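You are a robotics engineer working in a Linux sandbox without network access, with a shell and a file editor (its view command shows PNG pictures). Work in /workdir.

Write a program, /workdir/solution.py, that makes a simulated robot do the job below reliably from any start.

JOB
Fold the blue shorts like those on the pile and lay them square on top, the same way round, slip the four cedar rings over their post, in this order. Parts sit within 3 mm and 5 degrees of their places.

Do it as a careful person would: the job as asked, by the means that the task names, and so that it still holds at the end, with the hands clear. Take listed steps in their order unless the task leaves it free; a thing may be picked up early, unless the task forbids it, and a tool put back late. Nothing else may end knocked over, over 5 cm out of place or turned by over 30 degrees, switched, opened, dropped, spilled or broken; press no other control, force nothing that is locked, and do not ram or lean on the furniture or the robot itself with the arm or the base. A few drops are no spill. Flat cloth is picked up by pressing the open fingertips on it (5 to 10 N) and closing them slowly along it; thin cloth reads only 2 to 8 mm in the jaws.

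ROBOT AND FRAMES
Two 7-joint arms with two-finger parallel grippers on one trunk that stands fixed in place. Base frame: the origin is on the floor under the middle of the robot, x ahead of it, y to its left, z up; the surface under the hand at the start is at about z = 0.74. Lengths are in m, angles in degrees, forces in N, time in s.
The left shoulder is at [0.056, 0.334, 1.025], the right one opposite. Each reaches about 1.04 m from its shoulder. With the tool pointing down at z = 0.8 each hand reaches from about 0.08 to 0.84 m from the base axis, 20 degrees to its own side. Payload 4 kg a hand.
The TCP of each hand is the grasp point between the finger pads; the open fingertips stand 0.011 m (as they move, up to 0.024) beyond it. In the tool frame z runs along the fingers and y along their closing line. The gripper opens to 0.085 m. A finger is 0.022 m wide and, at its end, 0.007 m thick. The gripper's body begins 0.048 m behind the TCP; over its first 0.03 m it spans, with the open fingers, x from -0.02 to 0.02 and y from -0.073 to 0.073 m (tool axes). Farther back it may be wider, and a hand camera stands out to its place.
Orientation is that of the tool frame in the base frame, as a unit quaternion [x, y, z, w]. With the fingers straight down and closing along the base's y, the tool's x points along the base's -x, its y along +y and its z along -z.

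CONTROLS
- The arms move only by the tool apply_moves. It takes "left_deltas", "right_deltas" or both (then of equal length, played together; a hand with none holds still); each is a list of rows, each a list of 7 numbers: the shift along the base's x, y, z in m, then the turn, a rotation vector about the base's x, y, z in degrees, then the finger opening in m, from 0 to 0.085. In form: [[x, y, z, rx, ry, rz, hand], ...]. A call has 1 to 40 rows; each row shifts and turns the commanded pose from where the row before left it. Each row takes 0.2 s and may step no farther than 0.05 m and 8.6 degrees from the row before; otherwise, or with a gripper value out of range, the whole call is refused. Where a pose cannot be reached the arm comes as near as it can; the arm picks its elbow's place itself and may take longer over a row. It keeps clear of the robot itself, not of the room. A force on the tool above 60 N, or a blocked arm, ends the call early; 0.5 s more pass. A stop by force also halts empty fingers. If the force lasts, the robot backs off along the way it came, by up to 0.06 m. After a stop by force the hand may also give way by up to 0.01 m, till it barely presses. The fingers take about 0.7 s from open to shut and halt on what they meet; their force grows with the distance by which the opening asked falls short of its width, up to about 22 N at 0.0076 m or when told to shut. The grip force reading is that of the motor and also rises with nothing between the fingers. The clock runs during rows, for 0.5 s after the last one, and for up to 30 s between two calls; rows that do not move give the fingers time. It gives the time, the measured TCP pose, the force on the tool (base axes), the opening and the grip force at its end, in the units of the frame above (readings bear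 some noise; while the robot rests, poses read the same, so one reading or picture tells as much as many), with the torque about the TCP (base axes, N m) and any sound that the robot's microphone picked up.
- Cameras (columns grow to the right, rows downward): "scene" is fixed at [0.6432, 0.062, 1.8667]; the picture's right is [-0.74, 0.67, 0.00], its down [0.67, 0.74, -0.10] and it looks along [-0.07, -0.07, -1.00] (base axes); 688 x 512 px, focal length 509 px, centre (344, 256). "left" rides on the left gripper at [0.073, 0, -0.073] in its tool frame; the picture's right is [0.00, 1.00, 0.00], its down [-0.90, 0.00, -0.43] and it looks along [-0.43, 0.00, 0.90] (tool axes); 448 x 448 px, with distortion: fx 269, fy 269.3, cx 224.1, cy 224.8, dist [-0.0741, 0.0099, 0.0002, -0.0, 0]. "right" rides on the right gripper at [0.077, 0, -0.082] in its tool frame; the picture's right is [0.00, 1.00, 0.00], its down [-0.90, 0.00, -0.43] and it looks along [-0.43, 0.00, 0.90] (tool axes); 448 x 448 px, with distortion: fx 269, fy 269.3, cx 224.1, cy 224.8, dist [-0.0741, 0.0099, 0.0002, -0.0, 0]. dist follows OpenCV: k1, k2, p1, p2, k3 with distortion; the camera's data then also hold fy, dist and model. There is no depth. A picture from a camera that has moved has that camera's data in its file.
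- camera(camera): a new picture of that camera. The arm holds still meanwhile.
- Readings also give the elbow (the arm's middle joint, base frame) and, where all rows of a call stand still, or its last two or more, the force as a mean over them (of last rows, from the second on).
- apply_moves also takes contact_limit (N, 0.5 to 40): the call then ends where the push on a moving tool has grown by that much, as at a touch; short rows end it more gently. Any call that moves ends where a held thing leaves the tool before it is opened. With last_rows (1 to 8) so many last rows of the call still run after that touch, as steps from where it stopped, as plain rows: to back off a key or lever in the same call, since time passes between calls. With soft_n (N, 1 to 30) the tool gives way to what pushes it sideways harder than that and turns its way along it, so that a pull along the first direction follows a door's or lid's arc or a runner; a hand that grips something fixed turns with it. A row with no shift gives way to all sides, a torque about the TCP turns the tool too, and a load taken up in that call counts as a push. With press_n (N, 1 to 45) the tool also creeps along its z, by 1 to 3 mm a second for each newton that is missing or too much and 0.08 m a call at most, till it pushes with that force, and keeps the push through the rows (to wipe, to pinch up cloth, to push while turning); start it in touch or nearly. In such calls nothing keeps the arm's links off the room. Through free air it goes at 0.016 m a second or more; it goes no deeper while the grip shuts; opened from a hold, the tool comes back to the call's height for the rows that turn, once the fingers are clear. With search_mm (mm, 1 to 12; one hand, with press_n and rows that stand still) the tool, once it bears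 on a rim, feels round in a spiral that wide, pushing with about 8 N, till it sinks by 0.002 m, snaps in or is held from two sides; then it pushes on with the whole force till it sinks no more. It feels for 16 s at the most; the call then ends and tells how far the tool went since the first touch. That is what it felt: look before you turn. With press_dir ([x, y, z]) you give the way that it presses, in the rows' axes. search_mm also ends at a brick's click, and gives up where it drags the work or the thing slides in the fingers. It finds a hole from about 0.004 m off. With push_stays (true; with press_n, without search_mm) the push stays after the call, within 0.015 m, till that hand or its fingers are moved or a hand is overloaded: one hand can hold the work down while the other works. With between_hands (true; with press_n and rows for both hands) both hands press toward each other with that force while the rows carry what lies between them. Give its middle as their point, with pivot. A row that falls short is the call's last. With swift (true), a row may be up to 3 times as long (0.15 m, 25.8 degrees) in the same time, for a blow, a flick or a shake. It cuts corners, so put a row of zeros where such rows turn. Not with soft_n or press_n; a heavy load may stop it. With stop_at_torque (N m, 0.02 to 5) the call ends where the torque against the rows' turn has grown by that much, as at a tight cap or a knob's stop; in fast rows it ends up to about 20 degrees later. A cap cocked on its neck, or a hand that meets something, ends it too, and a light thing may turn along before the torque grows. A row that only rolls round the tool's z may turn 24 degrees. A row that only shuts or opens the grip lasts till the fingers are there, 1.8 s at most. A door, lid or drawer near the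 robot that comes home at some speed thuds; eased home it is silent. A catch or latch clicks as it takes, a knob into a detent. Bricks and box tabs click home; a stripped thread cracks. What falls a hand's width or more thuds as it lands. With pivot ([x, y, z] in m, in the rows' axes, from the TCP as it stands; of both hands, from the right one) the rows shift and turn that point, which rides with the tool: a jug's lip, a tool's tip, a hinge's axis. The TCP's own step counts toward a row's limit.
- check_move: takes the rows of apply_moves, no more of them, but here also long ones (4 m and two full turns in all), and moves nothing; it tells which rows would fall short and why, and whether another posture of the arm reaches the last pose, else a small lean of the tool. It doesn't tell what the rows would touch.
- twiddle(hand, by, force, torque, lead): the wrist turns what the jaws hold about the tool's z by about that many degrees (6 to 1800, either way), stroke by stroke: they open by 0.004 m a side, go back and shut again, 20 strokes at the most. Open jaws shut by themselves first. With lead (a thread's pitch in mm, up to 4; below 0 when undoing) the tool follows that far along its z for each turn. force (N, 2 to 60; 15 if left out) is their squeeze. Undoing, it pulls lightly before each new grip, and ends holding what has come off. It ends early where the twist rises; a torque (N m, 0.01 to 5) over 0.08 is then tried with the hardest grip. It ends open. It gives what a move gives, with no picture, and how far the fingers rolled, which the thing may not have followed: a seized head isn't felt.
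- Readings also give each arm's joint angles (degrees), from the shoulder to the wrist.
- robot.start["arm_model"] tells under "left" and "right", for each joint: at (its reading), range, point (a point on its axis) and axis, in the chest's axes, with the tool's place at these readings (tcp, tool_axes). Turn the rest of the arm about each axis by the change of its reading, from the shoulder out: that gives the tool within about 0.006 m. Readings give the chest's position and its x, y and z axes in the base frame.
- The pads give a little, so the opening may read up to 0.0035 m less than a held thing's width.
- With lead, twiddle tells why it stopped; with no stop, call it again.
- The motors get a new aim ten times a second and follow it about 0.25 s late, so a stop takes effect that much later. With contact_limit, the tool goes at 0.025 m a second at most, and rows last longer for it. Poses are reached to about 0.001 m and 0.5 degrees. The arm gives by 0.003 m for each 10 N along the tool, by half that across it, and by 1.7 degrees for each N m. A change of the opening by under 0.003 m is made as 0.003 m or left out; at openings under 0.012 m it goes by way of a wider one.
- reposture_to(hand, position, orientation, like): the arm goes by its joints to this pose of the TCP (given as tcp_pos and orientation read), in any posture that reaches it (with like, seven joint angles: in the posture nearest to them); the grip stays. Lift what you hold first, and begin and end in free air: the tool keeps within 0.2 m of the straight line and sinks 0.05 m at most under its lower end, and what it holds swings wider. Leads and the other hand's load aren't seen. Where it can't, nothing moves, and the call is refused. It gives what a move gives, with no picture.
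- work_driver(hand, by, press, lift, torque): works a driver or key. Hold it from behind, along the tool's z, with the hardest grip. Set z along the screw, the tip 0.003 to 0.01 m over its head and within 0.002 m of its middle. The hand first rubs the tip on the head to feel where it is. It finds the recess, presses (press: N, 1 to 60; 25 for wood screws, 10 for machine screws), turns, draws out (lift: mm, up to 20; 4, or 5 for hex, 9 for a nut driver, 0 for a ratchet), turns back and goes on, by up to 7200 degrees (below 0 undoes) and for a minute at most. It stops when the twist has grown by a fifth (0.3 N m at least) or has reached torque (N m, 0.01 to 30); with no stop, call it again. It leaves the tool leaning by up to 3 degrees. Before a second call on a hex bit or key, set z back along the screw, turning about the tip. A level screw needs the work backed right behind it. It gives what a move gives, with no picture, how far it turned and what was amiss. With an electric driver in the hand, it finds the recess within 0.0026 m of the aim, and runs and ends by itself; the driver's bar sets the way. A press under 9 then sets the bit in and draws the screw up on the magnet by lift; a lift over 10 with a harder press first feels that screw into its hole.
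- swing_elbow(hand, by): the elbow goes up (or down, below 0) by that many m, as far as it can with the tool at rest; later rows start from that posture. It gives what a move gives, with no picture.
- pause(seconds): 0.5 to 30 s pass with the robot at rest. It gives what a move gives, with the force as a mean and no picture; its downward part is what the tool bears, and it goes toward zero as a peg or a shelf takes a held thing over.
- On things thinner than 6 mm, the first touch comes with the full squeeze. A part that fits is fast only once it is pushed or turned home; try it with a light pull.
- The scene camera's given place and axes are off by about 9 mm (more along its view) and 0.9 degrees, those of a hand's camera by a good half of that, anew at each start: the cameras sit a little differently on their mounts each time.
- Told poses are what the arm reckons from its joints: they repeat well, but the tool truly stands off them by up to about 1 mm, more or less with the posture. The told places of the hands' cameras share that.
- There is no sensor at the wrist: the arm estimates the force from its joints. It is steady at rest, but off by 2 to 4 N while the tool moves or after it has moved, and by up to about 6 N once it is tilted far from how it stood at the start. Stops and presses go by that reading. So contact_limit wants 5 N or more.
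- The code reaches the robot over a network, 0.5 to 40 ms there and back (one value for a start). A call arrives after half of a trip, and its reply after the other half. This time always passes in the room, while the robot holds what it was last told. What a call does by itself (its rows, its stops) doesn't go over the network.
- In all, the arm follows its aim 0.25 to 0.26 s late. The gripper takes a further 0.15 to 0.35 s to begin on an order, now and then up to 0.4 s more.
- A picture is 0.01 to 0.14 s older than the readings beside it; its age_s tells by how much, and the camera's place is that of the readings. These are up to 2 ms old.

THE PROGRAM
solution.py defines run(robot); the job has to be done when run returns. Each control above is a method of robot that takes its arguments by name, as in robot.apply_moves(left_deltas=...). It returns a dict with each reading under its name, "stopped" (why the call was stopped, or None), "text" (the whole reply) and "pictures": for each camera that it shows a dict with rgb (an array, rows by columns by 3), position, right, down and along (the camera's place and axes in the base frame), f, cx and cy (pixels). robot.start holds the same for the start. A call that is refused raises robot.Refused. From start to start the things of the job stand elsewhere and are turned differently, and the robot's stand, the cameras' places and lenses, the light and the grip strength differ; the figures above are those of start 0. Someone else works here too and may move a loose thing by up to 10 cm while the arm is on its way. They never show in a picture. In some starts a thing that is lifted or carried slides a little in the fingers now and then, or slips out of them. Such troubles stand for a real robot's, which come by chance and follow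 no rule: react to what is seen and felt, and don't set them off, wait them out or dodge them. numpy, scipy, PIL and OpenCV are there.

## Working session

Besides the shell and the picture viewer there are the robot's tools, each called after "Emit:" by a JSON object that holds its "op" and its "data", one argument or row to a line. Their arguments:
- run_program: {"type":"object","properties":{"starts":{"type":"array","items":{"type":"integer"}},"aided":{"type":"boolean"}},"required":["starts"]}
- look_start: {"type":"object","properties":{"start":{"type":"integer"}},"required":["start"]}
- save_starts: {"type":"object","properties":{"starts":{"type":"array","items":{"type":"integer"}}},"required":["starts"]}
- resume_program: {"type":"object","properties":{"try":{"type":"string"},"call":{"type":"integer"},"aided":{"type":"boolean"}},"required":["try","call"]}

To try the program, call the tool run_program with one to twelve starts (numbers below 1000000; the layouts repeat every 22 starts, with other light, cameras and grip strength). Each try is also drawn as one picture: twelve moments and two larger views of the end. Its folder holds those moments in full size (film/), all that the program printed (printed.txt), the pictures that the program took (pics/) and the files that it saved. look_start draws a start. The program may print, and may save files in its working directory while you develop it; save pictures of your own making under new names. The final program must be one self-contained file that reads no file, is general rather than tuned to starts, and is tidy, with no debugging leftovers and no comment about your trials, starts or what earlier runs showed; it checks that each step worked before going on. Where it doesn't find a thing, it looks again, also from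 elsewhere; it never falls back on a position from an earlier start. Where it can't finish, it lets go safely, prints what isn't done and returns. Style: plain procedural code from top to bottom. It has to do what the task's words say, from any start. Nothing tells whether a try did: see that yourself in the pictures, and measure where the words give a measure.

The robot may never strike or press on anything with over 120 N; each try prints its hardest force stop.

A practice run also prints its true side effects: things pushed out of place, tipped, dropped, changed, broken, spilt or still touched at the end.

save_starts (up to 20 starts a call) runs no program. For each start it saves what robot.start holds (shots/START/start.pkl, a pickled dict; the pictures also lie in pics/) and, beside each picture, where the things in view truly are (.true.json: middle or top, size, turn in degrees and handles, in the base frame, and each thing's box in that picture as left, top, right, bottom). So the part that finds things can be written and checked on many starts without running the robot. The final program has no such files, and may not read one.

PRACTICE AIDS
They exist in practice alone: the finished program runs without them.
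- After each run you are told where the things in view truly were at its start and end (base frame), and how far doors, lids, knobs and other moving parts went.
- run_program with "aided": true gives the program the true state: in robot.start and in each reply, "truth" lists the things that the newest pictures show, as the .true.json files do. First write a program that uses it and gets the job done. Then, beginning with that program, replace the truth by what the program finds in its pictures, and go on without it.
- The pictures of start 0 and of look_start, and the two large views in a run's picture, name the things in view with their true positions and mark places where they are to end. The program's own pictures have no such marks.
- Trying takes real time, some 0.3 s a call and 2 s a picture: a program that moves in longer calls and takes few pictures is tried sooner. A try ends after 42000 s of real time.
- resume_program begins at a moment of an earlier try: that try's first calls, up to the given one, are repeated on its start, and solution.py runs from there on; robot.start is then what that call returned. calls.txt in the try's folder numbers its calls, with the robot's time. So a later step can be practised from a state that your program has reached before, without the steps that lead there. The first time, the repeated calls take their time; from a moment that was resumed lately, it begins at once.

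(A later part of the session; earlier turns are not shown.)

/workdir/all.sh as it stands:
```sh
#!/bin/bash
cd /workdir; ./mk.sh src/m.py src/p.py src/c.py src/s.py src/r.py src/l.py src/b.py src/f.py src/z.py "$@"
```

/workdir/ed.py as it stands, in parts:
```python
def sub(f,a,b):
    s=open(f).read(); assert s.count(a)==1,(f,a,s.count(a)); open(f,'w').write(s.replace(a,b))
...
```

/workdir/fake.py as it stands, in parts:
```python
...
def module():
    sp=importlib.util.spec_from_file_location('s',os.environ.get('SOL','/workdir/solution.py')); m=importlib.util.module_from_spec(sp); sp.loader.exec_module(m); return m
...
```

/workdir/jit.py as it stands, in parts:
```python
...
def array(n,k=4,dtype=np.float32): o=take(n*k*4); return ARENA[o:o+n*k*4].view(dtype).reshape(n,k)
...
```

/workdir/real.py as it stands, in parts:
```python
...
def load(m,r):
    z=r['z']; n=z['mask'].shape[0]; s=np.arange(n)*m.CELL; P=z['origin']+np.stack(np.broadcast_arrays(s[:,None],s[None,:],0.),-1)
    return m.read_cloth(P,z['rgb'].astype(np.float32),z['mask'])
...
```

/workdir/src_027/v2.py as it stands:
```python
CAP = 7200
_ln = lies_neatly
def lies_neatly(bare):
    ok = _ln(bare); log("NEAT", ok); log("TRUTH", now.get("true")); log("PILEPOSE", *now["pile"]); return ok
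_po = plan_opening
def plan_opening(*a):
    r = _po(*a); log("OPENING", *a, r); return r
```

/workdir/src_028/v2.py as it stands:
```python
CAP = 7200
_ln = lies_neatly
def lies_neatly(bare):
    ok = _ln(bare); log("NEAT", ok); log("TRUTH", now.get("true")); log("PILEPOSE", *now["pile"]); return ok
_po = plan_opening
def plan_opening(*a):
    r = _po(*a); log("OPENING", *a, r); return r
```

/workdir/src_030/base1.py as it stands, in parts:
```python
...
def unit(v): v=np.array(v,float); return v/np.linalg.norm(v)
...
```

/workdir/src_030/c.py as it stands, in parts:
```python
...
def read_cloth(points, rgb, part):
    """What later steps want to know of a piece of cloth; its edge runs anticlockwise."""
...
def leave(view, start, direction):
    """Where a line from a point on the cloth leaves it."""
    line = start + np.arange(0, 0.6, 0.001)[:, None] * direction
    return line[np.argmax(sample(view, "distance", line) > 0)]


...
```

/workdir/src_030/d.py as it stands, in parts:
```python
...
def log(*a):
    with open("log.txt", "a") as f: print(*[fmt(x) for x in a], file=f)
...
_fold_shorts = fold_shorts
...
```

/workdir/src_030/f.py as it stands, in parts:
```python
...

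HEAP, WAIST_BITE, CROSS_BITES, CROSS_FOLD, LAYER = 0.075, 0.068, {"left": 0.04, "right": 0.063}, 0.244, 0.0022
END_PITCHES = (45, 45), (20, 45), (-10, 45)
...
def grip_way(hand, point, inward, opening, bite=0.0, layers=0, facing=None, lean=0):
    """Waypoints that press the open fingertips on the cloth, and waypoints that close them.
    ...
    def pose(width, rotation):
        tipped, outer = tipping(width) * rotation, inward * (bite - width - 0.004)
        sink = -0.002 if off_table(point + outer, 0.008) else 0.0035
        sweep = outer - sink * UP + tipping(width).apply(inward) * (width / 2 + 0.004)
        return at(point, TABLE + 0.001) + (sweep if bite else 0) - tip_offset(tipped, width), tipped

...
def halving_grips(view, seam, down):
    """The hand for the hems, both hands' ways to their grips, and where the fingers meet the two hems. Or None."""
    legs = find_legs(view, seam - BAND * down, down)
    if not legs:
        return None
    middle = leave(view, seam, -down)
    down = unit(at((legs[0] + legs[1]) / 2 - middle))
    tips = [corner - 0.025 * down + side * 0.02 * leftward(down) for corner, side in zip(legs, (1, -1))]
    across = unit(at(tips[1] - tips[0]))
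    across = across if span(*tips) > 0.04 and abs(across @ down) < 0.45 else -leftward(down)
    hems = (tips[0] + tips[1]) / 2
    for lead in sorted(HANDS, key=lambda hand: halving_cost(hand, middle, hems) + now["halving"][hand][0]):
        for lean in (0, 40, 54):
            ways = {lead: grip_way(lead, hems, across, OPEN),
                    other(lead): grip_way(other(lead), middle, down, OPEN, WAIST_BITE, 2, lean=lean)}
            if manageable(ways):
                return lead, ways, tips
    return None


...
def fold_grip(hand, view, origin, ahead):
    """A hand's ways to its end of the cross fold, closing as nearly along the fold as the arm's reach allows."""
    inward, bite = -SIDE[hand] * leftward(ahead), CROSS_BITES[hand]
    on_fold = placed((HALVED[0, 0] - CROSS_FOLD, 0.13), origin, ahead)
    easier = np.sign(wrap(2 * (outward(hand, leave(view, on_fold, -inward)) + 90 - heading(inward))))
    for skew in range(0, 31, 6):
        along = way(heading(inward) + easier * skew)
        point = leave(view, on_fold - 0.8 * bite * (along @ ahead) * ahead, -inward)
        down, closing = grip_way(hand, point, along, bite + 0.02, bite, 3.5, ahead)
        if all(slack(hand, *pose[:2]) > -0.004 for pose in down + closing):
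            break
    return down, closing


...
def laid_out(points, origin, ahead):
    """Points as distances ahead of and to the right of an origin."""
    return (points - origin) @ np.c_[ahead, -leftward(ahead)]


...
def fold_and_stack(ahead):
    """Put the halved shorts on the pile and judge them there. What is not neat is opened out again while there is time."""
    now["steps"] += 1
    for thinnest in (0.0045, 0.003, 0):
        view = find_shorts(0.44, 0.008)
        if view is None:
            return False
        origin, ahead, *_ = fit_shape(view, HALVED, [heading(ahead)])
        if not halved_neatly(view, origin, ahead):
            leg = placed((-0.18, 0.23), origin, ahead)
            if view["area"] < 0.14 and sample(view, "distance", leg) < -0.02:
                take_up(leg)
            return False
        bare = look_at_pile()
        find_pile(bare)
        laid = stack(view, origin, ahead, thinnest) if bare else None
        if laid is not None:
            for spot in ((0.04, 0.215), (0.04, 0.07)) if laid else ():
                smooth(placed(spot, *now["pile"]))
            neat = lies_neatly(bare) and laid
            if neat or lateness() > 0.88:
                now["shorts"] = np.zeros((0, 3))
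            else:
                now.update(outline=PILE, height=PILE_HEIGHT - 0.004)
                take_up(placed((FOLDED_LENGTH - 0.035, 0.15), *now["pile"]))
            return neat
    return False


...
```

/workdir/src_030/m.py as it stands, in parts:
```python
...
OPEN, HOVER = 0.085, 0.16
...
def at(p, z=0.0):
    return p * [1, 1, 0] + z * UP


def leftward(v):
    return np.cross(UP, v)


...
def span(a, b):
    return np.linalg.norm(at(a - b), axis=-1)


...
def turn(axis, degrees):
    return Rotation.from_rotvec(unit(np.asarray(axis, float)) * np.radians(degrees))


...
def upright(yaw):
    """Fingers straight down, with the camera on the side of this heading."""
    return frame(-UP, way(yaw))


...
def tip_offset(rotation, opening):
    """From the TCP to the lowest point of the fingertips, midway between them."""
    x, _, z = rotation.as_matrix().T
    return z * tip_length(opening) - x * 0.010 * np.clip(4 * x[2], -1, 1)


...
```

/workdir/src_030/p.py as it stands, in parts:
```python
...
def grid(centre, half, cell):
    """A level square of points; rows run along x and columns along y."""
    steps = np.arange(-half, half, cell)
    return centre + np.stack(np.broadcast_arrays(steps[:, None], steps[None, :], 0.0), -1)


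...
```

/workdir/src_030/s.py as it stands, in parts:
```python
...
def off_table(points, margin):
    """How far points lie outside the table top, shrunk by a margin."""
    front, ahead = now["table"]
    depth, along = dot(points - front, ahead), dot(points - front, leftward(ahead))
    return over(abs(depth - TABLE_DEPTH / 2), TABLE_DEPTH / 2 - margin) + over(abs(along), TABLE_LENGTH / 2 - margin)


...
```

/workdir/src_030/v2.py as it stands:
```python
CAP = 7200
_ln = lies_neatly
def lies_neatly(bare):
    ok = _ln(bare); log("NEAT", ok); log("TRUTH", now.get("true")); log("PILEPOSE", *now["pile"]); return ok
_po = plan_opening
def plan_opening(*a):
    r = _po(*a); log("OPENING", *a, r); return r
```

View /workdir/v/a.png

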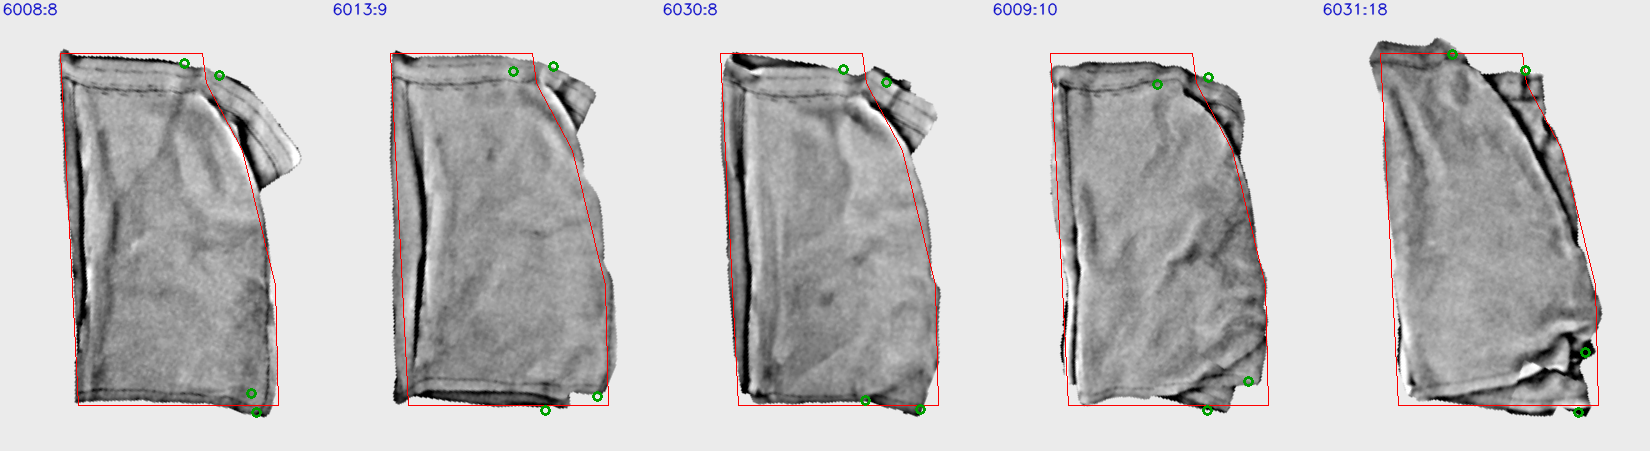

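```bash
cd /workdir; grep -n "^def " src/c.py | tr '\n' ' '; sed -n '/^def find_band/,$p' src/c.py
```

```text
5:def sample(view, name, points): 11:def evenly(points, step): 18:def read_cloth(points, rgb, part): 30:def look(centre, height=0.55, thickness=0.005, pile=False): 61:def placed(shape, origin, ahead): 66:def fit_shape(view, shape, headings, middle=None): 84:def bends(edge, reach): 91:def inwards(edge): 95:def leave(view, start, direction): 101:def stitching(view, points, across, width=0.005, depth=0.05): 108:def best_path(gain): 120:def find_band(view): 136:def find_middle_seam(view, band, along): 149:def find_corners(view): 163:def find_waist(view, corners): 202:def roughness(view, a, b): 209:def find_legs(view, middle, down): def find_band(view):
    """Points along the waistband's seam, with the band on their left: a faint line runs 24 mm out, and an edge 40 mm out."""
    best, steps = (4, None), np.arange(-0.38, 0.38, CELL)
    for along in way(np.arange(0, 360, 15)):
        points = view["middle"] + steps[:, None, None] * along + steps[:, None] * leftward(along)
        inside, shade = sample(view, "distance", points) < -0.001, sample(view, "shade", points)
        seam, faint = (cv2.blur(stitching(view, points, leftward(along), *size) * inside, (1, 5)) for size in ((0.01, 0.08), (0.006, 0.03)))
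        step = np.clip(abs(np.roll(shade, 2, 1) - np.roll(shade, -2, 1)) / 0.12 - 0.7, 0, 1)
        faint, edge, broken = (np.roll(cv2.dilate(cv2.blur(sign, (1, 5)), np.ones((1, wide))), -out, 1)
                               for sign, wide, out in ((faint, 3, 12), (step, 5, 20), (step, 5, 9)))
        gain = seam * (0.3 + 0.35 * edge + 0.35 * faint) + 0.15 * (edge + faint) - 0.4 * broken - 0.38
        path, total = best_path((gain - ~(inside & np.roll(inside, -14, 1)))[::2])
        best = max(best, (total, points[::2][path]), key=lambda found: found[0])
    return None if best[1] is None else gaussian_filter1d(best[1], 2, axis=0, mode="nearest")


def find_middle_seam(view, band, along):
    """Where the middle seam meets the band (an index) and its direction, or None."""
    starts, options = np.stack([band, band + CELL * along], 1).reshape(-1, 1, 3), []
    for angle in np.arange(-111, -68, 1.5):
        down = way(heading(along) + angle).repeat(2, 0)[:, None]
        lines = starts + np.arange(0.012, 0.14, CELL)[:, None] * down
        beside = np.ptp([sample(view, "shade", lines + offset * leftward(down)) for offset in (-0.013, -0.007, 0.007, 0.013)], axis=0)
        scores = (stitching(view, lines, leftward(down), 0.006, 0.04) * np.clip(2.3 - beside / 0.08, 0, 1)).mean(1)
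        options.append((scores.max(), scores.argmax() // 2, down[scores.argmax(), 0]))
    score, k, down = max(options, key=lambda option: option[0])
    return (k, down) if score > 0.38 else None


def find_corners(view):
    """The corners of the outline: point, way inward, and how likely (up to 1) it is a flat, sewn corner, not a fold or a twist."""
    edge = view["edge"]
    sharp = gaussian_filter1d(bends(edge, 0.025), 2, mode="wrap")
    peaks = (sharp > 35) & (sharp >= np.max([np.roll(sharp, k) for k in range(-15, 16)], 0)) & (on_pile(edge, 0.03) == 0)
    smooth = gaussian_filter1d(edge, 3, axis=0, mode="wrap")
    inward = unit(leftward(np.roll(smooth, -5, 0) - np.roll(smooth, 5, 0)))[:, None]
    line = stitching(view, smooth[:, None] + np.arange(0.013, 0.029, 0.001)[:, None] * inward, inward)
    hem = gaussian_filter1d(line, 8, axis=0, mode="wrap").max(1)
    sewn = np.clip((np.maximum(np.roll(hem, 18), np.roll(hem, -18)) - 0.1) / 0.2, 0, 1) * (sharp > 50)
    sewn -= np.clip((bends(edge, 0.08) - 128) / 15, 0, 1.5)
    return [(edge[k], inwards(edge)[k], sewn[k]) for k in (np.flatnonzero(peaks) if peaks.sum() > 2 else range(0, len(edge), 60))]


def find_waist(view, corners):
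    """The visible waistband, its middle seam, and those of its ends that lie at the outline. Or None.

    Each end is a point to pinch and the direction to close along; sides tells how the side seams run from them.
    The band is whole if neither end is folded away. If one is tucked under, tucked has its pinch inside of the flap.
    """
    band = find_band(view)
    if band is None or len(band) < 22:
        return None
    along = unit(gaussian_filter1d(np.gradient(band, axis=0), 8, axis=0))
    run, seam, ends, sides = np.r_[0, np.cumsum(span(band[1:], band[:-1]))], find_middle_seam(view, band, along), [], []
    if seam and max(run[seam[0]], run[-1] - run[seam[0]]) > WAIST / 2 + 0.012:
        seam = None
    for k, inner, sense in ((0, 8, -1), (-1, -9, 1)):
        direction, out = sense * along[inner], leftward(along[inner])
        room = WAIST / 2 - abs(run[k] - run[seam[0]]) if seam else WAIST - run[-1]
        options = []
        for point, inward, _ in corners:
            beyond, aside = (point - band[k]) @ direction, (point - band[k]) @ out - 0.04
            in_line = abs(aside) < 0.04 + 0.35 * over(beyond, 0) and inward @ direction < 0.3
            joined = sample(view, "distance", np.linspace(band[inner] + 0.02 * out, point + 0.028 * inward, 20)).max() < 0
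            if -0.035 < beyond < min(room + 0.045, 0.15 if seam else 0.11) and in_line and joined:
                options.append((min(beyond, room) - 1.5 * abs(aside), point + 0.028 * inward, inward))
        beyond = (leave(view, band[inner] + 0.024 * out, direction) - band[k]) @ direction
        if beyond < 0.05:
            options.append((beyond + 0.01, band[k] + (beyond - 0.023) * direction + 0.021 * out, direction))
        if run[-1] > 0.27:
            options.append((-1, band[k] + min((WAIST - run[-1]) / 2 - 0.015, 0.025) * direction + 0.021 * out, direction))
        if options:
            ends.append(max(options, key=lambda option: option[0])[1:])
            if not seam or span(ends[-1][0], band[seam[0]]) > 0.13:
                sides.append((ends[-1][0], unit(0.25 * direction - out)))
    middle = band[seam[0]] if seam else np.mean([point for point, _ in ends] or band, 0)
    whole = len(ends) == 2 and all(0.122 < span(point, middle) < 0.2 for point, _ in ends)
    tucked = seam and len(ends) == 2 and not whole and span(ends[0][0], ends[1][0]) > 0.21 and [
        (point + 0.022 * unit(middle - point) * (span(point, middle) < 0.122), closing) for point, closing in ends]
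    return dict(band=band, ends=ends, sides=sides, whole=whole, tucked=tucked, seam=seam and (middle, seam[1]))


def roughness(view, a, b):
    """How much the cloth is creased or missing along a straight line."""
    line = np.linspace(a, b, int(span(a, b) / CELL))[8:-8]
    shade, outside = gaussian_filter1d(sample(view, "shade", line), 1.5), sample(view, "distance", line) > -0.004
    return np.minimum(over(abs(np.diff(shade)), 0.012), 0.04)[~outside[1:]].sum() + 0.012 * outside.sum()


def find_legs(view, middle, down):
    """The inner corners of both hems, left and right of the middle seam, if the legs lie flat. Or None."""
    edge = view["edge"]
    along, across = (edge - middle) @ down, (edge - middle) @ leftward(down)
    crotch = np.argmin(along + 2 * abs(across) + (along < 0.2))
    if along[crotch] > LENGTH - 0.03 or abs(across[crotch]) > 0.07:
        return None
    found = []
    for side in (1, -1):
        run = (crotch + side * np.arange(130)) % len(edge)
        corner = run[np.argmax(along[run] - side * across[run])]
        hem = unit(edge[(corner + side * np.array([25, 50])) % len(edge)] - edge[corner])
        if not LENGTH - 0.06 < along[corner] < LENGTH + 0.03 or (hem @ leftward(down) * side).max() < 0.8:
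            return None
        found.append(edge[corner])
    apart = found[0] - found[1]
    return found if apart @ leftward(down) < 0.14 and abs(apart @ down) < 0.035 else None
```

```bash
cd /workdir; export OMP_NUM_THREADS=1; cat > tb2.py <<'E'
import sys,re,glob,pickle,numpy as np
from fake import module
from multiprocessing import Pool
def job(d):
    m=module(); out=[]
    try: L=open(d+'/log.txt').read().split('\n')
    except: return out
    for i,l in enumerate(L):
        if l.startswith('> halve'):
            V=[x for x in L[:i] if x.startswith('VIEW')][-1]; t=eval(V[V.index('{'):]); k=int(V.split()[1])
            if not t['own_corners']: continue
            W=eval([x for x in L[:i] if x.startswith('< find_waist')][-1][13:]); seam,down=map(np.array,W['seam'])
            tips=np.array(eval(re.findall(r'\[\[.*?\]\]',l)[-1])); down=m.unit(m.at(tips.mean(0)-seam)); lf=m.leftward(down)
            z=np.load(f'{d}/v{k:02d}.npz'); v=m.read_cloth(m.grid(z['origin']+[.6,.6,0],.6,m.CELL),z['rgb'].astype(np.float32),z['mask']>0)
            C=np.array(t['own_corners']); a=(C-seam)@lf*1000; top=int(a[2]<a[3]); 
            ext=[1000*m.span(m.leave(v,seam+e*down,s*lf),seam+e*down) for e in (0.0,.2) for s in (1,-1)]
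            N=[x for x in L[i:] if x.startswith('VIEW')]; F=[x for x in L[i:i+45] if x.startswith('< fit_shape')]; H=[x for x in L[i:i+45] if x.startswith('< halved')]
            if not F or not H: continue
            t2=eval(N[0][N[0].index('{'):]); o,ah=[np.array(eval(x)) for x in re.findall(r'\[[^\[]*?\]',F[0])[:2]]; y=m.laid_out(np.array(t2['own_corners']),o,ah)[:,1]*1000
            ht=int(a[0]<a[1]); neck=(np.array(t['neck'])-seam)
            out.append(f"{d[-4:]}/{k:<2} {l.split()[3][0]} {H[0][16]} true waist top/low {a[2+top]:4.0f}{-a[3-top]:4.0f} seen {ext[0]:4.0f}{ext[1]:4.0f} hip {ext[2]:4.0f}{ext[3]:4.0f} hem {a[ht]:4.0f}{-a[1-ht]:4.0f} neck {neck@lf*1000:4.0f}{neck@down*1000:4.0f} z{(t['neck'][2]-.74)*1000:3.0f} -> waist off {y[2+top]-y[3-top]:4.0f} hem off {y[ht]-y[1-ht]:4.0f}")
    return out
with Pool(2) as p: print(*sum(p.map(job,sorted(sum((glob.glob(f'runs/{a}*') for a in sys.argv[1:]),[])),1),[]),sep='\n')
E
python tb2.py 027 029 030
```

```text
5012/6  l T true waist top/low  180 172 seen  203 196 hip  269 266 hem  264 252 neck    2 -53 z  6 -> waist off   28 hem off   27
5013/6  l F true waist top/low  146 169 seen  183 195 hip  250 253 hem  251 254 neck   -6 -37 z  2 -> waist off   66 hem off    4
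5015/7  l T true waist top/low  184 165 seen  205 190 hip  278 260 hem  256 262 neck   10 -52 z  4 -> waist off   16 hem off   27
5015/18 l T true waist top/low  158 170 seen  176 169 hip  253 240 hem  229 261 neck    1  -8 z  3 -> waist off   67 hem off   47
5016/6  l F true waist top/low  182 154 seen  206 182 hip  205 252 hem  234 270 neck   30 -56 z  5 -> waist off  109 hem off   17
5017/8  l T true waist top/low  186 161 seen  199 187 hip  274 249 hem  243 242 neck   18 -49 z  4 -> waist off   40 hem off   18
5018/10 l F true waist top/low  165 151 seen  169 146 hip  233 238 hem  136 250 neck    0 -58 z  3 -> waist off   41 hem off   33
5019/10 r T true waist top/low  143 160 seen  166 200 hip  177 266 hem  135 271 neck  -22 -14 z  3 -> waist off    7 hem off   25
5019/20 r F true waist top/low  126 151 seen  166 154 hip  243 253 hem  232 197 neck    7 -35 z  1 -> waist off  -17 hem off    8
5020/6  l T true waist top/low  182 171 seen  206 194 hip  273 264 hem  277 273 neck    4 -57 z  4 -> waist off   -4 hem off    1
5021/5  l F true waist top/low  157 169 seen  174 192 hip  256 265 hem  104 285 neck  -33  14 z  2 -> waist off   84 hem off   -7
5021/11 l F true waist top/low  166 174 seen  187 177 hip  266 190 hem  269 182 neck    4 -35 z  4 -> waist off   65 hem off   60
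5022/9  l T true waist top/low  187 164 seen  193 187 hip  269 260 hem  257 260 neck   12 -52 z  5 -> waist off   24 hem off   21
5022/19 r T true waist top/low  177 143 seen  189 157 hip  248 246 hem  265 260 neck    0 -35 z  2 -> waist off   36 hem off  128
5023/8  l T true waist top/low  168 179 seen  193 199 hip  268 268 hem  238 239 neck  -16 -49 z  3 -> waist off   37 hem off   -1
5024/7  l T true waist top/low  124 171 seen  170 191 hip  255 268 hem  241 263 neck    0 -47 z  4 -> waist off   -4 hem off   28
5024/14 l T true waist top/low  173 164 seen  187 187 hip  200 267 hem  173 277 neck   11 -35 z  2 -> waist off   50 hem off   12
5025/6  l T true waist top/low  177 163 seen  207 193 hip  277 261 hem  249 271 neck   10 -67 z  3 -> waist off   48 hem off   29
5026/10 r T true waist top/low  166 152 seen  198 191 hip  270 253 hem  210 219 neck   -8 -52 z  3 -> waist off  -11 hem off   18
5027/6  l T true waist top/low  187 163 seen  206 193 hip  275 262 hem  273 268 neck   13 -52 z  4 -> waist off   34 hem off   11
5028/6  l T true waist top/low  140 163 seen  168 195 hip  268 266 hem  247 274 neck    9 -52 z  3 -> waist off   10 hem off   -3
5029/19 l F true waist top/low  180 131 seen  195 153 hip  269 228 hem  271 187 neck   14 -49 z  5 -> waist off   70 hem off  249
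5030/13 l T true waist top/low  185 172 seen  188 180 hip  256 178 hem  270 107 neck   -6 -54 z  3 -> waist off   32 hem off   15
5031/6  l T true waist top/low  159 177 seen  190 195 hip  257 262 hem  260 256 neck   -9 -45 z  3 -> waist off    1 hem off   43
5032/5  l T true waist top/low  125 169 seen  177 190 hip  258 255 hem  235 254 neck   11 -43 z  3 -> waist off   34 hem off   10
5033/6  l T true waist top/low  178 165 seen  197 191 hip  269 261 hem  256 261 neck    9 -44 z  3 -> waist off   26 hem off   14
5034/6  l T true waist top/low  191 173 seen  202 193 hip  264 263 hem  256 250 neck   -5 -51 z  4 -> waist off   32 hem off   20
5035/8  l F true waist top/low  161 159 seen  188 187 hip  270 205 hem  277 228 neck    5 -41 z  4 -> waist off   75 hem off   26
5035/13 l T true waist top/low  170 165 seen  177 172 hip  271 248 hem  293 222 neck    0 -32 z  2 -> waist off   91 hem off   92
6008/7  l F true waist top/low  166 140 seen  189 138 hip  209 271 hem  185 257 neck  -12 -42 z  2 -> waist off   46 hem off    6
6008/15 l T true waist top/low  182 131 seen  194 147 hip  271 253 hem  184 213 neck   23 -53 z  4 -> waist off   63 hem off   21
6009/9  r F true waist top/low  179 170 seen  178 196 hip  221 261 hem  243 251 neck    1 -28 z  3 -> waist off   68 hem off   54
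6013/8  l F true waist top/low  174 173 seen  206 191 hip  275 261 hem  245 250 neck   -3 -57 z  3 -> waist off   54 hem off   70
6016/8  r T true waist top/low  130 165 seen  167 192 hip  252 254 hem  243 250 neck  -36  -1 z  3 -> waist off   68 hem off   14
6019/16 l T true waist top/low  138 187 seen  195 198 hip  209 256 hem  208 234 neck  -30 -47 z  2 -> waist off  -28 hem off   43
6020/11 l T true waist top/low  185 155 seen  195 189 hip  269 251 hem  280 216 neck   -6 -44 z  3 -> waist off   72 hem off   19
6026/9  r T true waist top/low  114 186 seen  157 192 hip  178 258 hem  117 263 neck  -35  -9 z  2 -> waist off    9 hem off   25
6030/7  l F true waist top/low  169 150 seen  190 152 hip  270 268 hem  208 235 neck   -9 -49 z  3 -> waist off   56 hem off   73
6031/9  r T true waist top/low  118 174 seen  160 185 hip  245 247 hem  244 246 neck  -59   9 z  3 -> waist off   53 hem off  103
6031/17 r F true waist top/low  117 189 seen  149  87 hip  234 270 hem  213 192 neck  -18 -36 z  3 -> waist off  -97 hem off    9
6035/8  l T true waist top/low  174 185 seen  195 197 hip  265 268 hem  246 253 neck  -15 -49 z  3 -> waist off   29 hem off   25
6038/8  r T true waist top/low  150 162 seen  179 196 hip  186 267 hem  114 273 neck    5 -50 z  4 -> waist off   26 hem off    8
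```

```bash
cd /workdir; sed -n 95,104p runs/030_start6013/calls.txt | cut -c1-400; ls runs/030_start6013 | grep -v pkl | grep -v npz | head; export OMP_NUM_THREADS=1; cat > tb3.py <<'E'
import sys,re,glob,pickle,numpy as np
from fake import module
m=module()
for d in sorted(sum((glob.glob(f'runs/{a}*') for a in sys.argv[1:]),[])):
    try: L=open(d+'/log.txt').read().split('\n')
    except: continue
    for i,l in enumerate(L):
        if l.startswith('> halve'):
            lead=l.split()[3][0]; w='r' if lead=='l' else 'l'; G=[]
            for j,x in enumerate(L[i+1:]):
                if x.startswith('< grip'): break
                g={h:(int(le),float(ga),eval(p)[2]-.74,eval(F)[2]) for h,p,le,F,ga in re.findall(r'([lr]):\[(.*?)\] lean(\d+) F\[(.*?)\] g([\d.]+)',x)}
                if len(g)==2: G.append(g[w])
            H=[x for x in L[i:i+45] if x.startswith('< halved')]
            if len(G)<2 or not H: continue
            def cmd(lean,width):
                t=min(2*m.LAYER/(width+.008),np.radians(13)); R=m.turn([0,1,0],-np.degrees(t))*m.turn([1,0,0],lean)*m.upright(90)
                return .001-.0035+np.sin(t)*(width/2+.004)-m.tip_offset(R,width)[2]
            lean=np.sqrt(max(G[0][0]**2-7,0))
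            print(d[-4:],H[0][16],'lean %2d dz %.1f F%2.0f | dz %.1f F%2.0f'%(G[0][0],1000*(G[0][2]-cmd(lean,.085)),G[0][3],1000*(G[-1][2]-cmd(lean,.014)),G[-1][3]),end='   ;; ' if i%2 else '\n')
E
python tb3.py 027 029 030 | sed 's/   ;; /\n/g' | sort -k2,2 -k4,4n | paste - - 
```

```text
95 228.4 s reposture_to
96 229.7 s apply_moves
97 231.2 s apply_moves
98 232.5 s apply_moves
99 233.6 s apply_moves
100 235.0 s reposture_to
101 235.0 s camera
102 242.8 s reposture_to
103 242.8 s camera
104 244.5 s reposture_to
calls.txt
film
film.png
log.txt
pics
printed.txt
solution.py
5021 F lean  3 dz 3.4 F 6 | dz 2.8 F 8	5035 F lean  3 dz 2.4 F 4 | dz 4.8 F 9
5021 F lean 13 dz 3.7 F 4 | dz 2.5 F 5	5016 F lean 15 dz 2.2 F 5 | dz 3.1 F 7
5013 F lean 22 dz 3.5 F 3 | dz 2.9 F 4	6031 F lean 40 dz 2.5 F 3 | dz 3.0 F 4
5019 F lean 41 dz 4.5 F 2 | dz 4.1 F 6	6009 F lean 44 dz 2.5 F 3 | dz 2.6 F 6
5018 F lean 54 dz 2.8 F 3 | dz 3.6 F 5	6008 F lean 54 dz 3.8 F 5 | dz 4.6 F 7
6013 F lean 54 dz 3.8 F 2 | dz 6.6 F 6	6030 F lean 54 dz 2.8 F 4 | dz 2.6 F 5
5029 F lean 55 dz 2.9 F 4 | dz 2.8 F 7	5022 T lean  3 dz 3.4 F 7 | dz 2.8 F10
5035 T lean  3 dz 2.4 F 4 | dz 2.8 F 9	5028 T lean 10 dz 2.4 F 5 | dz 9.1 F 1
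5012 T lean 12 dz 3.0 F 5 | dz 7.7 F 3	5034 T lean 12 dz 3.0 F 4 | dz 6.7 F 8
5031 T lean 13 dz 1.7 F 2 | dz 7.5 F 0	5033 T lean 15 dz 3.2 F 5 | dz 7.1 F 1
5024 T lean 20 dz 2.7 F 4 | dz 4.9 F 8	5032 T lean 20 dz 2.7 F 0 | dz 2.9 F 1
5015 T lean 21 dz 4.6 F 5 | dz 2.9 F 6	5022 T lean 22 dz 2.5 F 2 | dz 3.9 F 6
5015 T lean 24 dz 3.3 F 4 | dz 5.9 F 3	5024 T lean 25 dz 2.2 F 4 | dz 1.9 F 6
5027 T lean 26 dz 2.1 F 1 | dz 5.9 F 4	5025 T lean 38 dz 2.6 F 3 | dz 2.8 F 6
5026 T lean 41 dz 3.5 F 6 | dz 4.1 F 6	5017 T lean 43 dz 3.5 F 3 | dz 5.4 F 5
5019 T lean 44 dz 4.5 F 3 | dz 3.6 F 5	6019 T lean 44 dz 2.5 F 4 | dz 1.6 F 6
6026 T lean 44 dz 3.5 F 4 | dz 3.6 F 6	6038 T lean 46 dz 1.5 F 2 | dz 2.9 F 3
6016 T lean 48 dz 3.6 F 1 | dz 3.3 F 3	6031 T lean 52 dz 2.7 F 3 | dz 2.1 F 2
5020 T lean 53 dz 2.8 F 4 | dz 3.3 F 5	5023 T lean 54 dz 3.8 F 6 | dz 2.6 F 8
5030 T lean 54 dz 4.8 F 3 | dz 6.6 F 7	6008 T lean 54 dz 3.8 F 4 | dz 3.6 F 7
6020 T lean 54 dz 2.8 F 4 | dz 5.6 F 7	6035 T lean 54 dz 2.8 F 6 | dz 4.6 F10
```

```bash
cd /workdir; export OMP_NUM_THREADS=1; python - <<'E'
from ed import *
f='src/f.py'
sub(f,'sink = -0.002 if off_table(point + outer, 0.008) else 0.0035','sink = -0.002 if off_table(point + outer, 0.008) else 0.005')
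sub(f,'{"left": 0.04, "right": 0.063}','{"left": 0.04, "right": 0.069}')
sub(f,'grip_way(hand, point, along, bite + 0.02, bite, 3.5, ahead)','grip_way(hand, point, along, min(bite + 0.02, OPEN), bite, 3.5, ahead)')
sub(f,'for thinnest in (0.0045, 0.003, 0):','for thinnest in (0.005, 0.004, 0):')
sub(f,'''    """The hand for the hems, both hands' ways to their grips, and where the fingers meet the two hems. Or None."""
''','''    """The hand for the hems, both hands' ways to their grips, and where the fingers meet the two hems. Or None.

    The grips are set a little toward the upper half, since the lower one has to go round the fingers.
    """
''')
sub(f,'''    hems = (tips[0] + tips[1]) / 2
''','''    hems, middle = (tips[0] + tips[1]) / 2 - 0.006 * across, middle + 0.013 * leftward(down)
''')
E
grep -n "across = " src/f.py
cat > src/v4.py <<'E'
CAP = 2900
_ln2, _hn2 = lies_neatly, halved_neatly
def lies_neatly(bare):
    _ln2(bare); raise TimeoutError
def halved_neatly(*a):
    if not _hn2(*a): raise TimeoutError
    return True
def fold_shorts():
    try: return _fold_shorts()
    except TimeoutError: log("TIME"); raise
E
./all.sh; python sl.py 030_start6016 030_start6035 029_start5033 | awk 'NR%11==1||NR%11==2||NR%11==0'; ./all.sh src/d.py src/v2.py; (timeout 300 python dry.py 0 > /tmp/d0.txt 2>&1 &); timeout 300 python dry.py 7 > /tmp/d7.txt 2>&1; sleep 5; cat /tmp/d0.txt /tmp/d7.txt; grep -c "> stack" /tmp/x_start{0,7}/log.txt
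```

```text
309:    across = unit(at(tips[1] - tips[0]))
310:    across = across if span(*tips) > 0.04 and abs(across @ down) < 0.45 else -leftward(down)
029_5033 pile [ 0.63 -0.46  0.74] 13 strip -41
  0 crowd   0 | l d0.76 pitch  15 roll -13 twist  -3 sl  -0 | r d0.67 pitch  -1 roll  13 twist  -3 sl 120
  9 crowd   0 | l d0.83 pitch  45 roll -12 twist   6 sl   8 | r d0.53 pitch  45 roll   7 twist -11 sl 171
030_6016 pile [ 0.43 -0.61  0.74] 10 strip 46
  0 crowd   0 | l d0.73 pitch  -0 roll -13 twist   1 sl  65 | r d0.69 pitch   4 roll  13 twist   1 sl   1
  9 crowd   0 | l d0.88 pitch  -5 roll -34 twist  -4 sl  16 | r d0.46 pitch  45 roll  10 twist  -8 sl 164
030_6035 pile [0.83 0.2  0.74] -21 strip -59
  0 crowd   0 | l d0.57 pitch   0 roll -13 twist  -1 sl  86 | r d0.90 pitch -41 roll  13 twist  11 sl   7
  9 crowd   0 | l d0.70 pitch  45 roll -10 twist   8 sl 168 | r d0.82 pitch  45 roll  13 twist  -5 sl  55
7 {'close:layopen_out': 0.011, 'j7:laystack': 165.036}
/tmp/x_start0/log.txt:0
/tmp/x_start7/log.txt:1
```

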